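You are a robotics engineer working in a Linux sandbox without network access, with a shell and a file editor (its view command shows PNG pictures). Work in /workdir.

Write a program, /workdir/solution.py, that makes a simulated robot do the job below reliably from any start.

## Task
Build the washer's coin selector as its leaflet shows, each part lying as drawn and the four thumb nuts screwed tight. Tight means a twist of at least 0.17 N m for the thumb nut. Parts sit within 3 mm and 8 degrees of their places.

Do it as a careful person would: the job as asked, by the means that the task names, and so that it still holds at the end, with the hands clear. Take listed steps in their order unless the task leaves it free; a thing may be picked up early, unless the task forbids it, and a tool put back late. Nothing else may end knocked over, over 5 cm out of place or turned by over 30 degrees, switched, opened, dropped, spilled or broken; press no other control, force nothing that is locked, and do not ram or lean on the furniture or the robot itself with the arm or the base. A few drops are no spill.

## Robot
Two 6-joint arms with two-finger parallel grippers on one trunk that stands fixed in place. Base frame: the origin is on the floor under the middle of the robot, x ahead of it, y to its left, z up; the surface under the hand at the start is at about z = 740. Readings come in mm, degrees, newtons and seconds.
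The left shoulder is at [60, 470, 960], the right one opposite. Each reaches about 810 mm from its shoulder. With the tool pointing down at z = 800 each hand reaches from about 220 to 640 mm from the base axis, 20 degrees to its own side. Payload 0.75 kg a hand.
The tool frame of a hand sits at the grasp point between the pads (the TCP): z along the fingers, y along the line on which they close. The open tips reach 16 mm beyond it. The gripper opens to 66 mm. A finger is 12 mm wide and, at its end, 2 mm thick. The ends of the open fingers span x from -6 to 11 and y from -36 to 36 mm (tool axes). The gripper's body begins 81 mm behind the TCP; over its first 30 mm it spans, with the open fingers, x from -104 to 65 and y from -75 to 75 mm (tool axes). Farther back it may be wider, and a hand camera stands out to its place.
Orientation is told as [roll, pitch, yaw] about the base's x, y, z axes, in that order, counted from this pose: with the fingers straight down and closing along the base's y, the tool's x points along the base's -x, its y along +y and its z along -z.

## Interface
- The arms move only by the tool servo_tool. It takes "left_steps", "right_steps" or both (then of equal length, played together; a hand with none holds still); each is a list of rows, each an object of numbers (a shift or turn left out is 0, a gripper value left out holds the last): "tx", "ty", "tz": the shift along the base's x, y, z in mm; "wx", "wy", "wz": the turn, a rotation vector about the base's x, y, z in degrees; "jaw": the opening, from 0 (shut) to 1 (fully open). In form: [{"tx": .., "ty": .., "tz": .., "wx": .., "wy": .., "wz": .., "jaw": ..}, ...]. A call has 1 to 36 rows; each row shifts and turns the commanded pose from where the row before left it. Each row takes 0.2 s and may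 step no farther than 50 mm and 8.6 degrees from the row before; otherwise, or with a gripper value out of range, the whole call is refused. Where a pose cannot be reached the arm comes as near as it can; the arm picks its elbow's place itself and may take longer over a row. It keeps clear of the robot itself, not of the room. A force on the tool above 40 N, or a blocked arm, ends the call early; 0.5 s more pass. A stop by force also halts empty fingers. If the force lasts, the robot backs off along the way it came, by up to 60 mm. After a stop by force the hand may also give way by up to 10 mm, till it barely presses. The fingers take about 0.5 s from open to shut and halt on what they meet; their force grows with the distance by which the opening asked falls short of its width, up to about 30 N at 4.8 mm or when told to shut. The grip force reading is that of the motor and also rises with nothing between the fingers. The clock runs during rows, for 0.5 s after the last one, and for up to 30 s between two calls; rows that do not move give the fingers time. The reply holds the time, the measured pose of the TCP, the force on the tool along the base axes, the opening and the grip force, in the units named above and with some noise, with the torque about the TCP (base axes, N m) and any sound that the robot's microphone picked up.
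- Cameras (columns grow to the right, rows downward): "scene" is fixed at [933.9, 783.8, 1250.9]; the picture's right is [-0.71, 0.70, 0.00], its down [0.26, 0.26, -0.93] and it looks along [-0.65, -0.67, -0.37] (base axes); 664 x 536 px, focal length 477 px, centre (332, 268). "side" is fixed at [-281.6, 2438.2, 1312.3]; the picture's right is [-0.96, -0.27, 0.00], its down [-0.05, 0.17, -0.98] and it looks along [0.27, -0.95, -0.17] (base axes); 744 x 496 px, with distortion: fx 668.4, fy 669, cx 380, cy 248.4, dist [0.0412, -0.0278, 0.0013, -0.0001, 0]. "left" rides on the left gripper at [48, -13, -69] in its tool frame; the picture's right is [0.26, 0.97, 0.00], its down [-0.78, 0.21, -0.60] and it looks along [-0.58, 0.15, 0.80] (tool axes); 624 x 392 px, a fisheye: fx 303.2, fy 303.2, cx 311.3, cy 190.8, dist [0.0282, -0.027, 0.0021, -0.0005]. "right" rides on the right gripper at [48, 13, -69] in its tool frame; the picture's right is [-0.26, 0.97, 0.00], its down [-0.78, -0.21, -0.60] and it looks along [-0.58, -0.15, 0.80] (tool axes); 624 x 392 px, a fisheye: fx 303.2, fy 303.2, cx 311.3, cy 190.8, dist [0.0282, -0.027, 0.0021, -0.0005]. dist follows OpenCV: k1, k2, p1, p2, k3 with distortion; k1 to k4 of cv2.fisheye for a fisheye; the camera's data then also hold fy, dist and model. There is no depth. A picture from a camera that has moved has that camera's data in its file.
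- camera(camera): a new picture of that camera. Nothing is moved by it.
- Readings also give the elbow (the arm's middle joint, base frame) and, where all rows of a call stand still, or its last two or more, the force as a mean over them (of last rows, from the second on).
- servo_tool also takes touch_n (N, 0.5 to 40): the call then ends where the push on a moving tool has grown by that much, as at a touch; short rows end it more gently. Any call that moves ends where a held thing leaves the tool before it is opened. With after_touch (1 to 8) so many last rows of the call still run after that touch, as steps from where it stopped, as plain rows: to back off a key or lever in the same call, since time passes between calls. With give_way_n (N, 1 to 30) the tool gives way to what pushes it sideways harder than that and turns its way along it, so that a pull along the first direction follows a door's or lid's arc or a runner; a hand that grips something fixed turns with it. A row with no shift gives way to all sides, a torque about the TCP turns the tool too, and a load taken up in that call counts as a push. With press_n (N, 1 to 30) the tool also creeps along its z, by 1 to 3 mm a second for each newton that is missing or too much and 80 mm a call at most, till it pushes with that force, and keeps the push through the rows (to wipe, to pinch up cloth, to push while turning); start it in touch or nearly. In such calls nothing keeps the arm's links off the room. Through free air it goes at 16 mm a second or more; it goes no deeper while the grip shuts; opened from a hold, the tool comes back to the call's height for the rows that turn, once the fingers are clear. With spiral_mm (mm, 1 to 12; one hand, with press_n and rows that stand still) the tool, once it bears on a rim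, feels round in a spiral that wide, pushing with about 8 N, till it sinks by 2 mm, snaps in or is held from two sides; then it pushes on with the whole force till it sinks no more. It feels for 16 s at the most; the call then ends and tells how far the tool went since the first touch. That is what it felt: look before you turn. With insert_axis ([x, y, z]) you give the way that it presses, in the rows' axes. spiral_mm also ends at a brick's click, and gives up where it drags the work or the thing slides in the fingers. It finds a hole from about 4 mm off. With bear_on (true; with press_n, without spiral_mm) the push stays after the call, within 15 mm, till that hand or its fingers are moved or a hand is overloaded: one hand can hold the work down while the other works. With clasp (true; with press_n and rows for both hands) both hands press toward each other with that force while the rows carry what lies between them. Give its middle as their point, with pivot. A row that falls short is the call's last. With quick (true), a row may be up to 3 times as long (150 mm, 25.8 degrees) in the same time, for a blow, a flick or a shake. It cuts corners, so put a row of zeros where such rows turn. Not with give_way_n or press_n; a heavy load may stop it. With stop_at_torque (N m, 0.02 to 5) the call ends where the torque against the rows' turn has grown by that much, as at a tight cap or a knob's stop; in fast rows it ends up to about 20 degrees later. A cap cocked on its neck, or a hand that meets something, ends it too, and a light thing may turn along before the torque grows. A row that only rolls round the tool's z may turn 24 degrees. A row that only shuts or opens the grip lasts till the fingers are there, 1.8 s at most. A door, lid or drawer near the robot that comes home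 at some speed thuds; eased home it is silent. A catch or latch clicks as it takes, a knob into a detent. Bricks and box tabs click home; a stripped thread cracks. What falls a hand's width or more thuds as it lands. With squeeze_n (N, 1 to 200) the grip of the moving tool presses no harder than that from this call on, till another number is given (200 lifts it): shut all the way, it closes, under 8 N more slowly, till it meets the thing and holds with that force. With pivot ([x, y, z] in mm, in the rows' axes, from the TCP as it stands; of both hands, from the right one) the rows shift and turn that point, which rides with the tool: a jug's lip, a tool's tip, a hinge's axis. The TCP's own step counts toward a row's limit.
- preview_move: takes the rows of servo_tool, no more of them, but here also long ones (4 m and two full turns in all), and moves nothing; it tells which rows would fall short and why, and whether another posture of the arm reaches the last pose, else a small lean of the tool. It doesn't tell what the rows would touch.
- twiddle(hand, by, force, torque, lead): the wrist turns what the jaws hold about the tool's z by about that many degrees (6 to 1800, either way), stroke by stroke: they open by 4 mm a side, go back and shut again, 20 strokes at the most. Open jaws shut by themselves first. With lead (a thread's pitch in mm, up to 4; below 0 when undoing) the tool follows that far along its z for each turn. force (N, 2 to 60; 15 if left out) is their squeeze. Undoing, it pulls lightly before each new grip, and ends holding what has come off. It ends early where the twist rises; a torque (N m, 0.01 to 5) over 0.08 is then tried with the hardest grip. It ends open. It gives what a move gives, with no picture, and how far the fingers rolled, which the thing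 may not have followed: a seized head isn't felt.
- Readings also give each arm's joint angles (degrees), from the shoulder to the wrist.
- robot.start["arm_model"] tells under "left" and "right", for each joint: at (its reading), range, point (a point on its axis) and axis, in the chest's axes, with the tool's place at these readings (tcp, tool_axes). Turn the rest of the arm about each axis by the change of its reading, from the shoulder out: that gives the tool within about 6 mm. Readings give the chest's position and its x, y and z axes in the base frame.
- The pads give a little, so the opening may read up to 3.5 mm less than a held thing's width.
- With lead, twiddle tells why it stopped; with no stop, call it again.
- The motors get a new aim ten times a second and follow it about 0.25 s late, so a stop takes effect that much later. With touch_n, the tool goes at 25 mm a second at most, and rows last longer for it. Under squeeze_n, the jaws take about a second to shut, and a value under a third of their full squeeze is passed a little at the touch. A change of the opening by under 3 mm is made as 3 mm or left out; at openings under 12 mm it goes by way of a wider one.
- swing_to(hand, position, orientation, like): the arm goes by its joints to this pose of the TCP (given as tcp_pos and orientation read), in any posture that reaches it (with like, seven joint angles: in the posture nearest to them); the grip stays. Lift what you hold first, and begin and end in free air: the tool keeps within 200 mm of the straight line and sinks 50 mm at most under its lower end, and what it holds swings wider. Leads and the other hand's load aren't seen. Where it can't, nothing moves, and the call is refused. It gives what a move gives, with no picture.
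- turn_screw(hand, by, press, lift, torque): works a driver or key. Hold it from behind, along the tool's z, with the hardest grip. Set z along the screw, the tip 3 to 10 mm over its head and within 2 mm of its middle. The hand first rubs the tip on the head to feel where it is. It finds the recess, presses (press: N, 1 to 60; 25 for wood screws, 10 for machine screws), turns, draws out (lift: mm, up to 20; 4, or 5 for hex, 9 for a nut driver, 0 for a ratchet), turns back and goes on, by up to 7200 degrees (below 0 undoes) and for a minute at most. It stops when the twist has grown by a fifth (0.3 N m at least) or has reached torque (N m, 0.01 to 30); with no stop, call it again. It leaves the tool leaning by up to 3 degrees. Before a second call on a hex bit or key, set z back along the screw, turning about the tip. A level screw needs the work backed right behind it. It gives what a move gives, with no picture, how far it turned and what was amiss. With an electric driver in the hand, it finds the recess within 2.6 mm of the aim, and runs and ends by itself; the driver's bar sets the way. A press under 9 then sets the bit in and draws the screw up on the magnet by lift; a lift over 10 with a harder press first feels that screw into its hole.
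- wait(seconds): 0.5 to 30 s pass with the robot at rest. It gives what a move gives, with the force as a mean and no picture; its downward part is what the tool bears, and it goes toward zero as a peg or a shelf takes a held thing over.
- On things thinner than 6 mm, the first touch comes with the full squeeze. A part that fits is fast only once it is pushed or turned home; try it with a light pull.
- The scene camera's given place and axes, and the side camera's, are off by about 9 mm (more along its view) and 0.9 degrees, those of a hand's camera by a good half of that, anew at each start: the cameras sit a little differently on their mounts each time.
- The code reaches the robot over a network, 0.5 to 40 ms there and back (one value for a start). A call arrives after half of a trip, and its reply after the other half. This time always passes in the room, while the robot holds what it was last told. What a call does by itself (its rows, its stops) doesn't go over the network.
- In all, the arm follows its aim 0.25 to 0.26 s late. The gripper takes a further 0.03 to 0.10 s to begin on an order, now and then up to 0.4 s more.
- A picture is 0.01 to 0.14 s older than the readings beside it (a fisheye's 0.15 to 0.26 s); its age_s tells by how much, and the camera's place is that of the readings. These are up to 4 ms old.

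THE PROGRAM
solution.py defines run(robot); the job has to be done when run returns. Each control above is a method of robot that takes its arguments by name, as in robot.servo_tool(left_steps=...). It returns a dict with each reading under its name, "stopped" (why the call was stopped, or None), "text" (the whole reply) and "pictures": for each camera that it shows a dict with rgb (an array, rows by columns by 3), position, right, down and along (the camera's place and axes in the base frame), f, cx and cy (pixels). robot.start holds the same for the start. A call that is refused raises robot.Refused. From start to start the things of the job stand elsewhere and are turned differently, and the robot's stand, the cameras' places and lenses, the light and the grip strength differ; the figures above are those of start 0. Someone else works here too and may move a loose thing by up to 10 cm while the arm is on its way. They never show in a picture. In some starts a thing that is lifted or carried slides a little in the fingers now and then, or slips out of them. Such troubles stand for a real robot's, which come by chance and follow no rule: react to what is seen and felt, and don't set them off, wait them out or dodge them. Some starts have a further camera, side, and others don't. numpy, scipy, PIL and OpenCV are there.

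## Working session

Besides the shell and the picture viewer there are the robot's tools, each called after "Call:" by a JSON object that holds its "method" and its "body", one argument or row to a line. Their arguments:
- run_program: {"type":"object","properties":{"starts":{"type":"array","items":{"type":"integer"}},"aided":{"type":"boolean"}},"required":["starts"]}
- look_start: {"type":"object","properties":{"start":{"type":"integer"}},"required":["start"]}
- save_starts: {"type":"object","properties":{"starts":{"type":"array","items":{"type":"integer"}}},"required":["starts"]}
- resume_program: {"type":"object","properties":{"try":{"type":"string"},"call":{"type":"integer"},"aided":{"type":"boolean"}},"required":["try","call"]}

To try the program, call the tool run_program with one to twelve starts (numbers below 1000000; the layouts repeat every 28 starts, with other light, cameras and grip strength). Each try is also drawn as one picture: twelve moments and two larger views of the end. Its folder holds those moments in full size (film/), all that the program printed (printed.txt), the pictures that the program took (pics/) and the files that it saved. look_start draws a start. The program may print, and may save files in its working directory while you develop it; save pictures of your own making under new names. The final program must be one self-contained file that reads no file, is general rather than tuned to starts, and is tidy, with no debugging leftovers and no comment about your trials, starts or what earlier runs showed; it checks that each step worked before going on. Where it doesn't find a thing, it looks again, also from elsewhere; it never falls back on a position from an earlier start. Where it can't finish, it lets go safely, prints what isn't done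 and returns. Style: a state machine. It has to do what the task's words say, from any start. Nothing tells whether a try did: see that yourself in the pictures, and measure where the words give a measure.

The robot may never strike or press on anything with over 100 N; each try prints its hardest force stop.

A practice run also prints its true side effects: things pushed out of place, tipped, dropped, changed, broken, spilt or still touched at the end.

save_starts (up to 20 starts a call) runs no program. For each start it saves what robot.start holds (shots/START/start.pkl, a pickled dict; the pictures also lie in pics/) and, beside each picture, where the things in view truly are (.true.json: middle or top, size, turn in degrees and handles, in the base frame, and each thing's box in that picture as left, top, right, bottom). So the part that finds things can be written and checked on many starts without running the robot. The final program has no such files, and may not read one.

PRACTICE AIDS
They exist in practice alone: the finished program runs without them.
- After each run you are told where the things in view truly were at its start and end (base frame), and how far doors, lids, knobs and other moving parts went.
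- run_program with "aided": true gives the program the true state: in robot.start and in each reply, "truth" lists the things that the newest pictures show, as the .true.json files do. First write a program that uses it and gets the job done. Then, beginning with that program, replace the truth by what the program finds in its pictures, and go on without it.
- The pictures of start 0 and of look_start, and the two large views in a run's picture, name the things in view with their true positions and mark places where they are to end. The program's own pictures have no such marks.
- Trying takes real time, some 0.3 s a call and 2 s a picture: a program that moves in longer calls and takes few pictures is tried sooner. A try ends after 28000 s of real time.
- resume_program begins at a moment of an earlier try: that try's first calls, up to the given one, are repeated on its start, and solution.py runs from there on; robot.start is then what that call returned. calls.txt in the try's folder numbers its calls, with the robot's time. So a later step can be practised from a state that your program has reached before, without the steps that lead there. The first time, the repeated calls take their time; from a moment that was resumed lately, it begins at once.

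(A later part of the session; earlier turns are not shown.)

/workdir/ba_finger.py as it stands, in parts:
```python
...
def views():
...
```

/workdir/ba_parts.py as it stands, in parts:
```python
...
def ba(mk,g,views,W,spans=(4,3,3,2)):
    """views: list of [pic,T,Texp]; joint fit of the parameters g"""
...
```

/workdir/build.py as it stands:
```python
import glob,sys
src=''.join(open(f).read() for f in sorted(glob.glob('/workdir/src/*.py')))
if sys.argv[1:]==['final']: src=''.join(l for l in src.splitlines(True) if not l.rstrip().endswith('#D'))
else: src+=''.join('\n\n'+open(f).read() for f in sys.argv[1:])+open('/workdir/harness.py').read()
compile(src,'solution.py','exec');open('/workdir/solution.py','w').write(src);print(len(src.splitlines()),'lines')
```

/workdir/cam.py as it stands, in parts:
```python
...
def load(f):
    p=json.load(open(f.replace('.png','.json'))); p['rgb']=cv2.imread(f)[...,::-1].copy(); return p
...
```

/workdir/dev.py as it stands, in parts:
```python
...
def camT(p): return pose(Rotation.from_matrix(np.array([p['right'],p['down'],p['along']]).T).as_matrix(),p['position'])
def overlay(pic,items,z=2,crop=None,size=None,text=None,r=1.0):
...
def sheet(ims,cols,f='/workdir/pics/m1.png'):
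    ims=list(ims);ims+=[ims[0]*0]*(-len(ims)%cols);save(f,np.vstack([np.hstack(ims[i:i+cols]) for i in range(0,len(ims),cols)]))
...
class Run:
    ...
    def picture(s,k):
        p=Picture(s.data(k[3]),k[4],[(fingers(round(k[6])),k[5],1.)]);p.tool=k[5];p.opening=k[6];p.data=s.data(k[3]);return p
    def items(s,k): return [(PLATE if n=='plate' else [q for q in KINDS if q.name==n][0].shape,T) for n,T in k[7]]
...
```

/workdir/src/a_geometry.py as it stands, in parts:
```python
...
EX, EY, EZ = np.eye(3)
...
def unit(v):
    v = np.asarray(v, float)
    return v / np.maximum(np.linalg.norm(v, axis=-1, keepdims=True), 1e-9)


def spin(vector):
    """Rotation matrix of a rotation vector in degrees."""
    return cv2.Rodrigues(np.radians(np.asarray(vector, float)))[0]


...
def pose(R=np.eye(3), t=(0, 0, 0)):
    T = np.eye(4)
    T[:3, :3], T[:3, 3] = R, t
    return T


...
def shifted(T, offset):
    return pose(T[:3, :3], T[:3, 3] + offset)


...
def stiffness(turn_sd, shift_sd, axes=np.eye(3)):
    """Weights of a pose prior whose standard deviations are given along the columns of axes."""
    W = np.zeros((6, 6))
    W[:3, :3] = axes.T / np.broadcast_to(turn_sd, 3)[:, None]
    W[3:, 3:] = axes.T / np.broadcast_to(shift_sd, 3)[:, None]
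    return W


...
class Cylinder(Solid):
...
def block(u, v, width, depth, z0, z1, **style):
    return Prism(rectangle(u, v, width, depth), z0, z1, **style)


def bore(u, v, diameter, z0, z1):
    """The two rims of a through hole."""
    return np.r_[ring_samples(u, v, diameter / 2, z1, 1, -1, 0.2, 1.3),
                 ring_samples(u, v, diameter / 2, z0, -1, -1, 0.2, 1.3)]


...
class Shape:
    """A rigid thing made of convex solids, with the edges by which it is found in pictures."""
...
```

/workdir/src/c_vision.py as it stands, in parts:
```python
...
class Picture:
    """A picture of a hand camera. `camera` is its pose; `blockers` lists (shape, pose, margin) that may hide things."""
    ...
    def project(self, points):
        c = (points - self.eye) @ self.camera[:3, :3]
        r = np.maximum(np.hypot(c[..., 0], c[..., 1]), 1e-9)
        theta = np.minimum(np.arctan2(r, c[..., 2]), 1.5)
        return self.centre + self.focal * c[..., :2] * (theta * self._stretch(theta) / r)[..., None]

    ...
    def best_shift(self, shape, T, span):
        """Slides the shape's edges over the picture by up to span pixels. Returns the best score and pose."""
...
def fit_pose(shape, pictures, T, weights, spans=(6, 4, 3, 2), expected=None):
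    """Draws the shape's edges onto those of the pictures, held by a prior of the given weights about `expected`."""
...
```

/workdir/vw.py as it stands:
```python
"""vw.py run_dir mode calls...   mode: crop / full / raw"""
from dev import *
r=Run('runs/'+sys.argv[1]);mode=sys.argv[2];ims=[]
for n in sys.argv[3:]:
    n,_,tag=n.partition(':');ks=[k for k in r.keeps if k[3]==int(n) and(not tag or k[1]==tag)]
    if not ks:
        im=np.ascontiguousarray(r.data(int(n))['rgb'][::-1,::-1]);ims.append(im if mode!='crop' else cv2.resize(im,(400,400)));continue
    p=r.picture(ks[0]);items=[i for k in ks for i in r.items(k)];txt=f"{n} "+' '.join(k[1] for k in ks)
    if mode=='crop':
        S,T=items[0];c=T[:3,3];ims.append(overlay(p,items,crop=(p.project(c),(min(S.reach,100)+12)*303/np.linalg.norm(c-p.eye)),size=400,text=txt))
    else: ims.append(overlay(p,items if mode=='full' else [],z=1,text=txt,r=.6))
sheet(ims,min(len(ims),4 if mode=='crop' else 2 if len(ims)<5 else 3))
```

View /workdir/pics/m1.png

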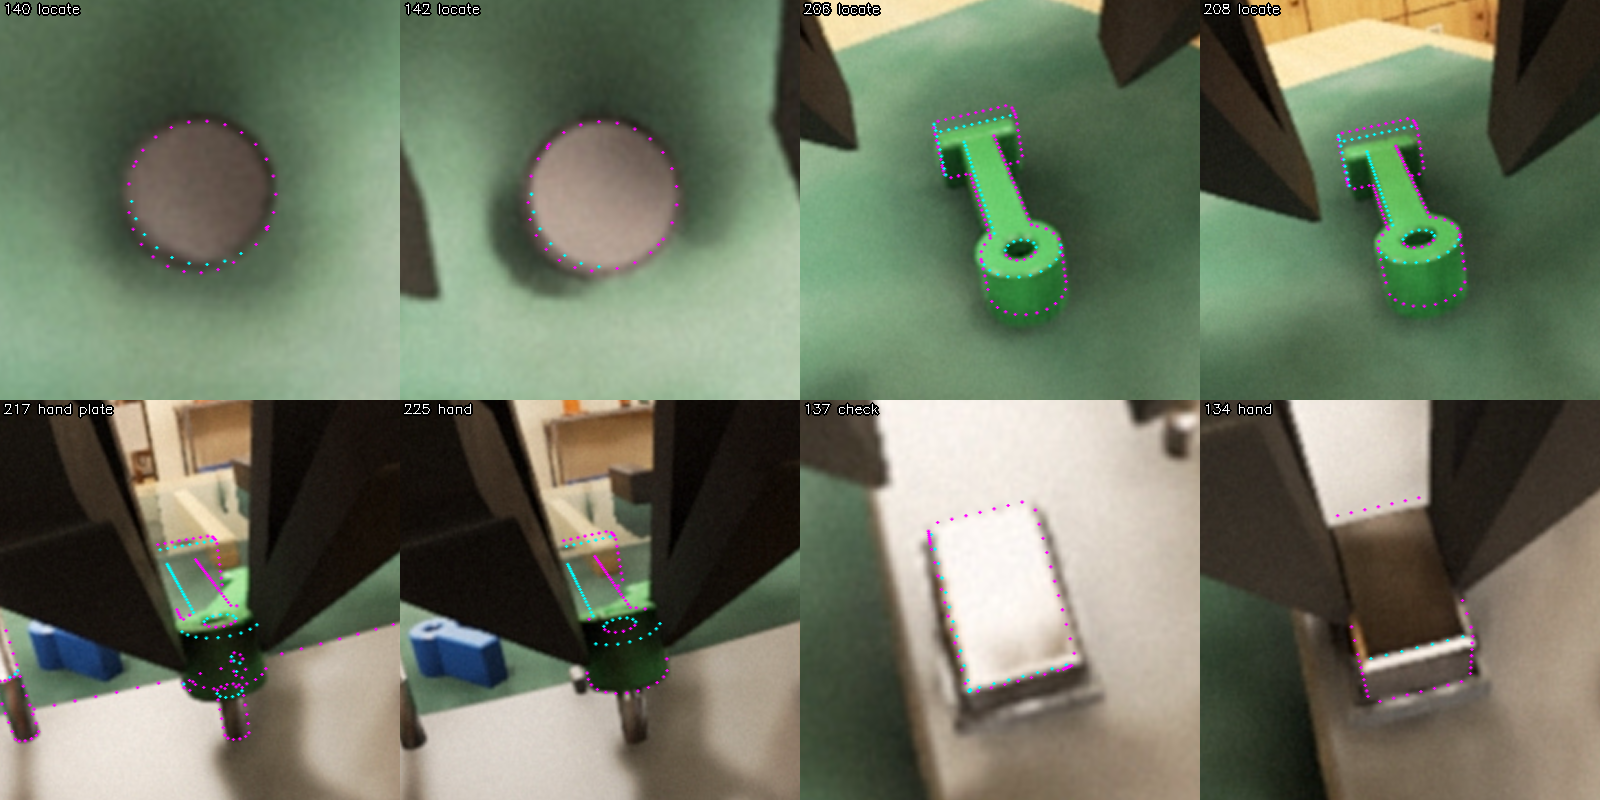

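View /workdir/runs/011_start25/film.png

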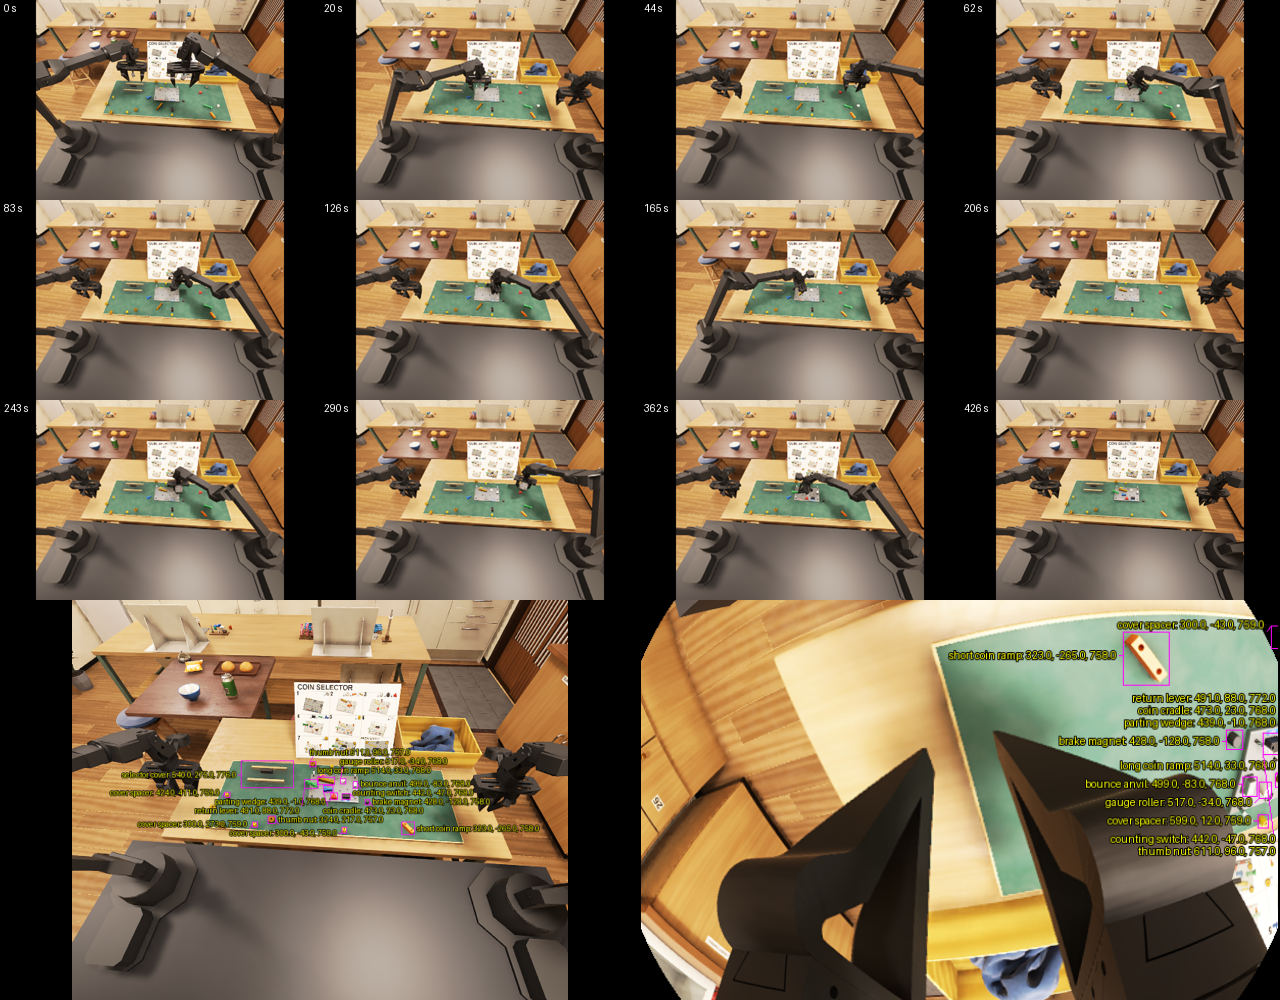

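```bash
cd /workdir
cat > t9.py <<'EOF'
from ba_parts import *
def mk2(g):
    g=type('G',(),g)
    return Shape([Cylinder(g.u,0,g.R,-7,g.t0,radius=g.r),block(-2,0,44,g.w,-7,g.t,radius=g.r),block(-29+g.k/2,0,g.k,g.l,g.b0,g.t2,radius=g.r2)],[bore(g.u,0,g.b,-7,g.t0)])
log=pickle.load(open('runs/010_start25/log.pkl','rb'));r=Run('runs/011_start25');ims=[]
for g in (dict(u=21,R=8,t0=7,w=8,t=7,k=6,l=20,b0=-7,t2=7,b=5.8,r=.4,r2=1),dict(u=22,R=7,t0=7,w=7,t=7,k=6,l=20,b0=-7,t2=7,b=5.8,r=.4,r2=1)):
    g={k:v+.013 for k,v in g.items()};views=[];S=mk2(g);ps=[]
    for n,k,q in log:
        if 'tag' in q and q['tag'][0]=='return lever':
            p=q['pictures'][q['tag'][1]];t=q['tag'][2];ps.append((Picture(p,camT(p)),pose(spin(EZ*t['yaw']),t['centre'])))
    ps+=[(r.picture(k),pose(k[7][0][1][:3,:3],[*k[7][0][1][:2,3],758])) for k in r.keeps if k[3] in(206,208)]
    for pic,T0 in ps:
        sc,T=max((pic.best_shift(S,shifted(T0,unit(T0[:3,3]-pic.eye)*d),70) for d in(-10,-5,0,5,10)),key=lambda a:a[0])
        if sc>.3: views.append([pic,fit_pose(S,[pic],T,stiffness(3,8)).T,T])
    g=ba(mk2,g,views,stiffness(3,6));S=mk2(g)
    print({k:round(float(v),2) for k,v in g.items()},[round(v[3],2) for v in views],[v[1][2,3].round(1) for v in views])
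    for v in views[-4:]: ims.append(overlay(v[0],[(S,v[1])],crop=(v[0].project(v[1][:3,3]),min(S.reach,90)*1.1*303/np.linalg.norm(v[1][:3,3]-v[0].eye)),size=400))
sheet(ims,4)
EOF
python3 t9.py
```

```text
{'u': 21.46, 'R': 8.11, 't0': 6.32, 'w': 7.99, 't': 6.27, 'k': 5.97, 'l': 19.57, 'b0': -7.54, 't2': 6.32, 'b': 5.44, 'r': 0.05, 'r2': 0.51} [0.74, 0.75, 0.76, 0.71, 0.74] [np.float64(746.8), np.float64(752.1), np.float64(751.5), np.float64(757.0), np.float64(757.5)]
{'u': 21.18, 'R': 8.03, 't0': 6.2, 'w': 7.91, 't': 6.18, 'k': 6.18, 'l': 19.72, 'b0': -7.62, 't2': 6.38, 'b': 5.37, 'r': 0.05, 'r2': 0.98} [0.72, 0.74, 0.74, 0.66, 0.71] [np.float64(748.6), np.float64(753.6), np.float64(752.9), np.float64(758.9), np.float64(759.0)]
```

View /workdir/pics/m1.png

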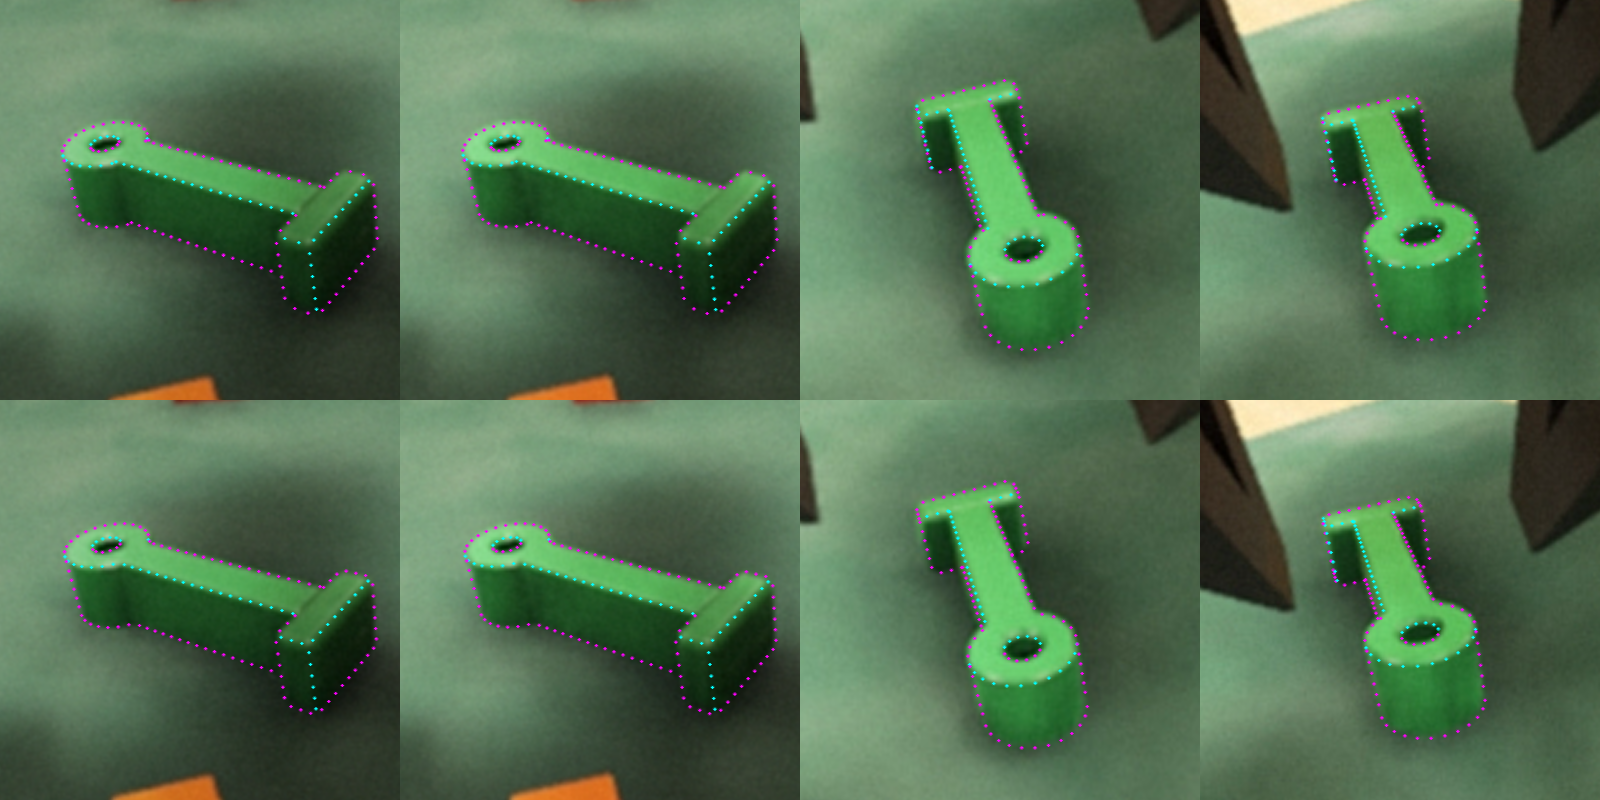

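```bash
cd /workdir; ls; wc -l src/*.py exp1.py harness.py build.py
```

```text
Vs.pkl
Vs2.pkl
Vs3.pkl
an1.py
an2.py
an3.py
an4.py
ba2.py
ba_finger.py
ba_parts.py
ba_plate.py
ba_plate2.py
base_exp.py
build.py
cam.py
dev.py
exp1.py
harness.py
kin.py
lib0.py
pics
runs
shots
solution.py
src
start0
t1.py
t2.py
t3.py
t4.py
t5.py
t6.py
t7.py
t8.py
t9.py
tr.py
truth_tab.py
vw.py
  241 src/a_geometry.py
  156 src/b_models.py
  163 src/c_vision.py
  180 src/d_arm.py
  125 src/e_calibration.py
   66 src/f_world.py
  151 src/g_plans.py
   93 exp1.py
   34 harness.py
    5 build.py
 1214 total
```

```bash
cd /workdir; cat src/a_geometry.py src/b_models.py
```

```text
"""Builds the washer's coin selector as its leaflet shows.

Lengths are in mm and angles in degrees. A pose is a 4 x 4 matrix.
"""
import os
from functools import lru_cache

os.environ.setdefault("OPENBLAS_NUM_THREADS", "1")

import cv2
import numpy as np
from scipy.optimize import linear_sum_assignment
from scipy.spatial import ConvexHull
from scipy.spatial.transform import Rotation

# ------------------------------------------------------------------------------------------------ poses

EX, EY, EZ = np.eye(3)
TOOL_DOWN = np.diag([-1.0, 1.0, -1.0])


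def unit(v):
    v = np.asarray(v, float)
    return v / np.maximum(np.linalg.norm(v, axis=-1, keepdims=True), 1e-9)


def spin(vector):
    """Rotation matrix of a rotation vector in degrees."""
    return cv2.Rodrigues(np.radians(np.asarray(vector, float)))[0]


def spin_vector(R):
    return Rotation.from_matrix(R).as_rotvec(degrees=True)


def angle(a, b):
    return float(np.degrees(np.arccos(np.clip(unit(a) @ unit(b), -1, 1))))


def heading(v):
    return float(np.degrees(np.arctan2(v[1], v[0])))


def wrap(degrees):
    return (degrees + 180) % 360 - 180


def pose(R=np.eye(3), t=(0, 0, 0)):
    T = np.eye(4)
    T[:3, :3], T[:3, 3] = R, t
    return T


def inverse(T):
    return pose(T[:3, :3].T, -T[:3, :3].T @ T[:3, 3])


def carry(T, points):
    return np.asarray(points, float) @ T[:3, :3].T + T[:3, 3]


def shifted(T, offset):
    return pose(T[:3, :3], T[:3, 3] + offset)


def turned(T, vector, about):
    R = spin(vector)
    return pose(R @ T[:3, :3], R @ (T[:3, 3] - about) + about)


def nudged(T, step):
    """T after a step of three turns about its own origin and three shifts."""
    return pose(spin(step[:3]) @ T[:3, :3], T[:3, 3] + step[3:])


def step_between(A, B):
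    """The step with which nudged() takes A to B."""
    return np.r_[spin_vector(B[:3, :3] @ A[:3, :3].T), B[:3, 3] - A[:3, 3]]


def lever(offset):
    """The matrix that turns a step of a body about one point into the same step about the point `offset` away."""
    A = np.eye(6)
    A[3:, :3] = np.radians(np.cross(np.eye(3), offset)).T
    return A


def aligning(a, b):
    """The smallest rotation that takes direction a to direction b."""
    axis = np.cross(a, b)
    if np.linalg.norm(axis) < 1e-6:
        axis = np.cross(a, EY if abs(a[1]) < 0.9 else EX)
    return spin(unit(axis) * angle(a, b))


def stiffness(turn_sd, shift_sd, axes=np.eye(3)):
    """Weights of a pose prior whose standard deviations are given along the columns of axes."""
    W = np.zeros((6, 6))
    W[:3, :3] = axes.T / np.broadcast_to(turn_sd, 3)[:, None]
    W[3:, 3:] = axes.T / np.broadcast_to(shift_sd, 3)[:, None]
    return W


# ------------------------------------------------------------------------------------------------ shapes

class Solid:
    """A convex body, kept as its corners and its bounding planes."""

    def __init__(self, corners):
        self.corners = np.asarray(corners, float)
        self.planes = np.unique(ConvexHull(self.corners).equations.round(4), axis=0)
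        self.middle = (self.corners.min(0) + self.corners.max(0)) / 2
        self.reach = np.linalg.norm(self.corners - self.middle, axis=1).max()

    def distance(self, points):
        """Distance from the surface, negative inside; too small beside corners."""
        return (points @ self.planes[:, :3].T + self.planes[:, 3]).max(-1)

    def hides(self, eye, points, margin):
        start = self.planes[:, :3] @ eye + self.planes[:, 3] - margin
        slope = (points - eye) @ self.planes[:, :3].T
        cut = -start / np.where(np.abs(slope) < 1e-9, 1e-9, slope)
        enter = np.where(slope < 0, cut, 0).max(1)
        leave = np.where(slope >= 0, cut, 1).min(1)
        return np.maximum(enter, 0) < np.minimum(leave, 1)


def edge_samples(a, b, n1, n2, radius, spacing):
    """Rows of (corner point, tangent, the two faces' normals, rounding radius, side) along a straight edge."""
    a, b = np.asarray(a, float), np.asarray(b, float)
    count = max(1, int(np.linalg.norm(b - a) / spacing))
    share = (np.arange(count) + 0.75) / (count + 0.5)
    rest = np.r_[unit(b - a), n1, n2, radius, 0]
    return np.c_[a + share[:, None] * (b - a), np.tile(rest, (count, 1))]


def ring_samples(u, v, r, z, up, outward, radius, spacing):
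    count = max(12, int(2 * np.pi * r / spacing))
    a = np.arange(count) * 2 * np.pi / count
    out = np.c_[np.cos(a), np.sin(a), 0 * a]
    return np.c_[out * r + [u, v, z], np.cross(EZ, out), np.tile(EZ * up, (count, 1)), out * outward,
                 np.full(count, radius), np.zeros(count)]


class Prism(Solid):
    """An upright prism over a convex outline that runs anticlockwise."""

    def __init__(self, outline, z0, z1, radius=0.3, spacing=2.0):
        ring = np.c_[np.asarray(outline, float), np.zeros(len(outline))]
        super().__init__(np.r_[ring + z0 * EZ, ring + z1 * EZ])
        following = np.roll(ring, -1, 0)
        out = unit(np.cross(following - ring, EZ))
        rows = []
        for a, b, n, before in zip(ring, following, out, np.roll(out, 1, 0)):
            rows += [edge_samples(a + z1 * EZ, b + z1 * EZ, EZ, n, radius, spacing),
                     edge_samples(a + z0 * EZ, b + z0 * EZ, -EZ, n, radius, spacing),
                     edge_samples(a + z0 * EZ, a + z1 * EZ, before, n, radius, spacing)]
        self.edges = np.vstack(rows)


class Cylinder(Solid):
    def __init__(self, u, v, r, z0, z1, radius=0.3, spacing=2.0):
        a = np.arange(16) * np.pi / 8
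        ring = np.c_[u + r * np.cos(a), v + r * np.sin(a), 0 * a]
        super().__init__(np.r_[ring + z0 * EZ, ring + z1 * EZ])
        flank = edge_samples([u, v, z0], [u, v, z1], 0 * EZ, 0 * EZ, r, spacing)
        side = np.eye(14)[13]
        self.edges = np.vstack([ring_samples(u, v, r, z1, 1, 1, radius, spacing),
                                ring_samples(u, v, r, z0, -1, 1, radius, spacing), flank + side, flank - side])


def rectangle(u, v, width, depth):
    return np.array([[-1, -1], [1, -1], [1, 1], [-1, 1]]) * [width / 2, depth / 2] + [u, v]


def block(u, v, width, depth, z0, z1, **style):
    return Prism(rectangle(u, v, width, depth), z0, z1, **style)


def bore(u, v, diameter, z0, z1):
    """The two rims of a through hole."""
    return np.r_[ring_samples(u, v, diameter / 2, z1, 1, -1, 0.2, 1.3),
                 ring_samples(u, v, diameter / 2, z0, -1, -1, 0.2, 1.3)]


def painted(outline, z, spacing=2.5):
    """The border of a flat mark on a top face."""
    ring = np.c_[outline, np.full(len(outline), z)]
    return np.vstack([edge_samples(a, b, EZ, EZ, 0, spacing) for a, b in zip(ring, np.roll(ring, -1, 0))])


class Shape:
    """A rigid thing made of convex solids, with the edges by which it is found in pictures."""

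    def __init__(self, solids, marks=(), plain=()):
        self.solids = list(solids) + list(plain)
        rows = []
        for solid in solids:
            E = solid.edges
            probes = [E[:, :3] + 0.3 * (E[:, 6:9] - E[:, 9:12]), E[:, :3] + 0.3 * (E[:, 9:12] - E[:, 6:9])]
            buried = np.zeros(len(E), bool)
            for other in self.solids:
                if other is not solid:
                    buried |= (other.distance(probes[1]) < 0) | (other.distance(E[:, :3]) < -0.1)
            rows.append(E[~buried])
        self.edges = np.vstack(rows + list(marks) + [np.zeros((0, 14))])
        self.corners = np.vstack([solid.corners for solid in self.solids] or [self.edges[:, :3]])
        self.reach = np.linalg.norm(self.corners, axis=1).max()

    def distance(self, points):
        return np.min([solid.distance(points) for solid in self.solids], axis=0)

    def hides(self, eye, points, margin=0.0):
        hidden = np.zeros(len(points), bool)
        way = unit(points - eye)
        for solid in self.solids:
            offset = solid.middle - eye
            near = offset @ offset - (way @ offset) ** 2 < (solid.reach + margin + 0.1) ** 2
            near &= ~hidden
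            if near.any():
                hidden[near] = solid.hides(eye, points[near], margin)
        return hidden

    def outline(self, eye):
        """For an eye in the shape's frame: each edge sample's seen point, its outward direction where it is a
        silhouette (else zero), and whether the shape itself leaves it visible."""
        E = self.edges
        corner, tangent, n1, n2, radius, side = E[:, :3], E[:, 3:6], E[:, 6:9], E[:, 9:12], E[:, 12:13], E[:, 13]
        to_eye = unit(eye - corner)
        sees1, sees2 = (n1 * to_eye).sum(1) > 0, (n2 * to_eye).sum(1) > 0
        across = unit(np.cross(tangent, to_eye))
        across *= np.where(side != 0, side, np.sign((across * (n1 + n2)).sum(1)))[:, None]
        silhouette = (sees1 != sees2) | (side != 0)
        centre = corner - radius * (n1 + n2) / np.maximum(1 + (n1 * n2).sum(1, keepdims=True), 0.2)
        points = centre + radius * np.where(silhouette[:, None], across, unit(n1 + n2))
        probe = np.where((side != 0)[:, None], points + 0.1 * across, corner + 0.1 * (n1 + n2))
        visible = sees1 | sees2 | (side != 0)
        visible[visible] = ~self.hides(eye, probe[visible])
        return points, across * silhouette[:, None], visible




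# ------------------------------------------------------------------------------------------------ the kit

TABLE, MAT, PLATE_TOP = 740.0, 751.0, 761.0
MAT_SIDES = np.array([[-440.0, -215.0], [478.0, 125.0]])
STUDS = [(-83, 53), (83, 53), (-83, -53), (83, -53)]
STUD_TOP, COVER_TOP, PIN_TOP, POCKET_TOP = 35.0, 20.0, 11.0, 4.0
WEDGE = np.array([(-13, -12), (13, -12), (0, 12)], float)


def seat(u, v, w, turn=0.0):
    """A pose on the plate, whose frame has u to the right, v away from the robot and w up from its top face."""
    return pose(spin(turn * EZ), (u, v, w))


class Grip:
    """A way to hold a part: the fingers close along `across` on the point `middle`, `width` apart."""

    def __init__(self, middle, across, width, loose=False):
        self.middle, self.across, self.width, self.loose = np.array(middle, float), unit(across), width, loose


class Kind:
    """A sort of part. Its frame lies in the middle of its box, with z up as it sits in the selector.

    `twins` are the turns that leave it looking the same; a round part may also be turned freely about z.
    `catch` is the height of the pins or walls that take it."""

    def __init__(self, name, tints, shape, seats, catch, grips, twins=(), is_round=False, holes=()):
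        self.name, self.tints, self.shape, self.seats, self.catch = name, tints, shape, seats, catch
        self.grips, self.is_round, self.holes = grips, is_round, holes
        self.twins = [np.eye(4)] + [pose(spin(turn)) for turn in twins]
        self.half_height = -shape.corners[:, 2].min()


def drilled(solids, holes, diameter=5.7, z0=-7.0, z1=7.0):
    return Shape(solids, [bore(u, v, diameter, z0, z1) for u, v in holes])


def round_grips(diameter, length=None, height=0.0):
    grips = [Grip((0, 0, height), EX, diameter)]
    return grips + [Grip((0, 0, 0), EZ, length)] if length else grips


FLIP, HALF_TURNS = [180 * EX], [180 * EZ, 180 * EX, 180 * EY]
ROLLER = Kind("roller", "pale", drilled([Cylinder(0, 0, 9, -7, 7, 0.6)], [(0, 0)]), [seat(34, 30, 7)], PIN_TOP,
              round_grips(18), FLIP, True, [(0, 0)])
SHORT_RAMP = Kind("short ramp", "orange yellow", drilled([block(0, 0, 48, 12, -7, 7, radius=0.4)], [(-15, 0), (15, 0)]),
                  [seat(38, -12, 7, 18)], PIN_TOP,
                  [Grip((0, 0, 0), EY, 12), Grip((0, 0, 0), EX, 48), Grip((0, 0, 0), EZ, 14)], HALF_TURNS,
                  holes=[(-15, 0), (15, 0)])
LONG_RAMP = Kind("long ramp", "yellow orange", drilled([block(0, 0, 68, 12, -7, 7, radius=0.2)], [(-24, 0), (24, 0)]),
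                 [seat(-33, 28, 7, -14)], PIN_TOP, [Grip((0, 0, 0), EY, 12), Grip((0, 0, 0), EZ, 14)], HALF_TURNS,
                 holes=[(-24, 0), (24, 0)])
ANVIL = Kind("anvil", "pale dark orange", Shape([block(0, 0, 14, 22, -7, 7, radius=0.8)]), [seat(82, 12, 7)],
             POCKET_TOP, [Grip((0, 0, 0), EX, 14), Grip((0, 0, 0), EY, 22), Grip((0, 0, 0), EZ, 14)], HALF_TURNS)
MAGNET = Kind("magnet", "dark", Shape([Cylinder(0, 0, 8, -7, 7, 1.0)]), [seat(6, 53, 7)], POCKET_TOP,
              round_grips(16), FLIP, True)
PARTING_WEDGE = Kind("wedge", "red", Shape([Prism(WEDGE, -7, 7, 0.2)]), [seat(0, -47, 7)], POCKET_TOP,
                     [Grip((0, 0, 0), EY, 24), Grip((0, -3, 0), EZ, 14)], [180 * EY])
SWITCH = Kind("switch", "dark", drilled([block(0, -1.5, 30, 16, -7, 7, radius=0.4), block(-8, 8, 6, 3, -3, 3)],
                                        [(-9, -1.5), (9, -1.5)]), [seat(46, -44.5, 7)], PIN_TOP,
              [Grip((0, -1.5, 0), EX, 30), Grip((5, -1.5, 0), EY, 16), Grip((0, -1.5, 0), EZ, 14)],
              holes=[(-9, -1.5), (9, -1.5)])
LEVER = Kind("lever", "green", drilled([Cylinder(21.5, 0, 7.5, -7, 3, 0.4), block(-2, 0, 44, 7.5, -7, 3, radius=0.4),
                                        block(-26, 0, 6, 20, -7, 7, radius=1.0)], [(21.5, 0)], z1=3.0),
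             [seat(-87.5, -8, 7)], PIN_TOP,
             [Grip((8, 0, -2), EY, 7.5), Grip((21.5, 0, -2), EY, 15), Grip((0, 0, -2), EX, 58),
              Grip((0, 0, -2), EZ, 10)], holes=[(21.5, 0)])
CRADLE = Kind("cradle", "blue", drilled([Cylinder(-10, -4.5, 8, -7, 7, 0.4), block(4, -4.5, 28, 8, -7, 7, radius=0.4),
                                         block(-10, 4, 8, 17, -7, 7, radius=0.4)], [(-10, -4.5)]),
              [seat(-23, -13.5, 7)], PIN_TOP,
              [Grip((7, -4.5, 0), EY, 8), Grip((0, -4.5, 0), EX, 36), Grip((-10, 2, 0), EY, 25),
               Grip((-6, -4.5, 0), EZ, 14)], holes=[(-10, -4.5)])
SPACER = Kind("spacer", "yellow", drilled([Cylinder(0, 0, 7, -8, 8, 0.6)], [(0, 0)], 6.8, -8.0, 8.0),
              [seat(u, v, 8) for u, v in STUDS], STUD_TOP, round_grips(14), FLIP, True, [(0, 0)])
NUT = Kind("nut", "yellow orange",
           drilled([Cylinder(0, 0, 12.4, -2.4, 6.5, 1.2), Cylinder(0, 0, 6.5, -6.5, -2.4)], [(0, 0)], 5.5, -6.5, 6.5),
           [seat(u, v, COVER_TOP + 6.5) for u, v in STUDS], STUD_TOP, round_grips(25, height=2.0), (), True, [(0, 0)])
COVER = Kind("cover", "dark",
             Shape([block(0, 0, 50, 12, -7, 11, radius=0.8)],
                   [painted(rectangle(0, 0, 194, 134), -7.2, 7.0)]
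                   + [ring_samples(u, v, 3.75, -7.2, 1, -1, 0, 2.0) for u, v in STUDS]),
             [seat(0, 0, 27)], STUD_TOP, [Grip((0, 0, 4), EY, 12), Grip((0, 0, 4), EX, 50)], [180 * EZ], holes=STUDS)
COVER.half_height = 11.0
LEAFLET_STEPS = [[ROLLER, SHORT_RAMP, LONG_RAMP], [ANVIL, MAGNET, PARTING_WEDGE], [SWITCH, LEVER, CRADLE],
                 [SPACER], [COVER], [NUT]]
KINDS = [kind for step in LEAFLET_STEPS for kind in step]


def pocket(inner, outer):
    """The rims and feet of a pocket's wall."""
    rows = []
    for outline, sign in ((inner, -1), (outer, 1)):
        ring = np.c_[outline, np.zeros(len(outline))]
        for a, b in zip(ring, np.roll(ring, -1, 0)):
            n = sign * unit(np.cross(b - a, EZ))
            rows += [edge_samples(a + POCKET_TOP * EZ, b + POCKET_TOP * EZ, EZ, n, 0, 2.7),
                     edge_samples(a, b, n, n, 0, 2.7)]
    return np.vstack(rows)


def widened(outline, by):
    along = unit(np.roll(outline, -1, 0) - outline)
    out = along[:, ::-1] * [1, -1]
    before = np.roll(out, 1, 0)
    return outline + by * (out + before) / (1 + (out * before).sum(1, keepdims=True))


def base_plate():
    """The plate's shape, and the solids on it that the fingers have to keep clear of."""
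    fine = dict(radius=0.05, spacing=2.3)
    solids = [Cylinder(u, v, 3, 14.8, STUD_TOP, 1.7, 2.7) for u, v in STUDS]
    solids += [Cylinder(u, v, 2.9, 0, 15.8, **fine) for u, v in STUDS]
    for kind in (ROLLER, SHORT_RAMP, LONG_RAMP, SWITCH, LEVER, CRADLE):
        solids += [Cylinder(*carry(kind.seats[0], [u, v, 0])[:2], 2.5, 0, 9.9, **fine) for u, v in kind.holes]
    solids += [block(u, v + side * 6.3, 5.8, 2.2, 0, 4, **fine) for u, v in ((-11, -18), (-90, -8)) for side in (1, -1)]
    solids += [block(-47.4 + side * 15, 63.4, 3, 6.8, 0, 7.8, **fine) for side in (1, -1)]
    around = np.arange(20) * np.pi / 10
    pockets = [rectangle(82, 12, 14, 22), 8 * np.c_[np.cos(around), np.sin(around)] + (6, 53), WEDGE + (0, -47)]
    marks = [pocket(widened(outline, 0.55), widened(outline, 2.65)) for outline in pockets]
    marks += [painted(rectangle(*label), 0, 2.7) for label in ((-47.4, 62.2, 26.6, 8.3), (-45, -61, 30, 8), (45, -61, 30, 8))]
    slab = block(0, 0, 193.6, 133.9, -10.3, -0.15, radius=3.3, spacing=5.3)
    return Shape(solids + [slab], marks), solids + [slab] + [Prism(widened(p, 2.65), 0, POCKET_TOP) for p in pockets]


PLATE, PLATE_SOLIDS = base_plate()

# ------------------------------------------------------------------------------------------------ the gripper

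FULL_OPENING = 66.0
FINGER_NEAR_EDGE = np.array([(8.41, 1.88, 16), (19.64, 25.79, -40)])
FINGER_FAR_EDGE = np.array([(-1.31, 0.03, 16), (-26.33, 6.79, -55)])
FINGER_TIP_EDGE = np.array([(-1.2, 0.02, 15.65), (8.3, 0.14, 15.92)])


def on_finger(points, side, opening):
    return (np.array(points, float) + [0, opening / 2, 0]) * [1, side, 1]


@lru_cache(maxsize=None)
def fingers(opening):
    """Both fingers in the tool's frame, each as a blade and the thick root behind it."""
    blade = [*FINGER_NEAR_EDGE, *FINGER_FAR_EDGE, (8.4, 0, 16), (-1.3, 2, 16), (19.6, 5, -40), (-26, 22, -55)]
    root = [(x, y, z) for y in (6, 26) for x, z in ((20, -38), (26, -48), (26, -58), (10, -85), (-38, -85), (-26, -55))]
    return Shape([], plain=[Solid(on_finger(part, side, opening)) for side in (1, -1) for part in (blade, root)])


def finger_edges(opening):
    """The straight edges of the fingers that a hand camera sees against the room."""
    marks = []
    for side in (1, -1):
        for (a, b), spacing in ((FINGER_NEAR_EDGE, 2.4), (FINGER_FAR_EDGE, 2.8), (FINGER_TIP_EDGE, 1.2)):
            marks.append(edge_samples(*on_finger([a + 0.05 * (b - a), a + 0.85 * (b - a)], side, opening), EX, EX, 0, spacing))
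    return Shape([], marks)
```

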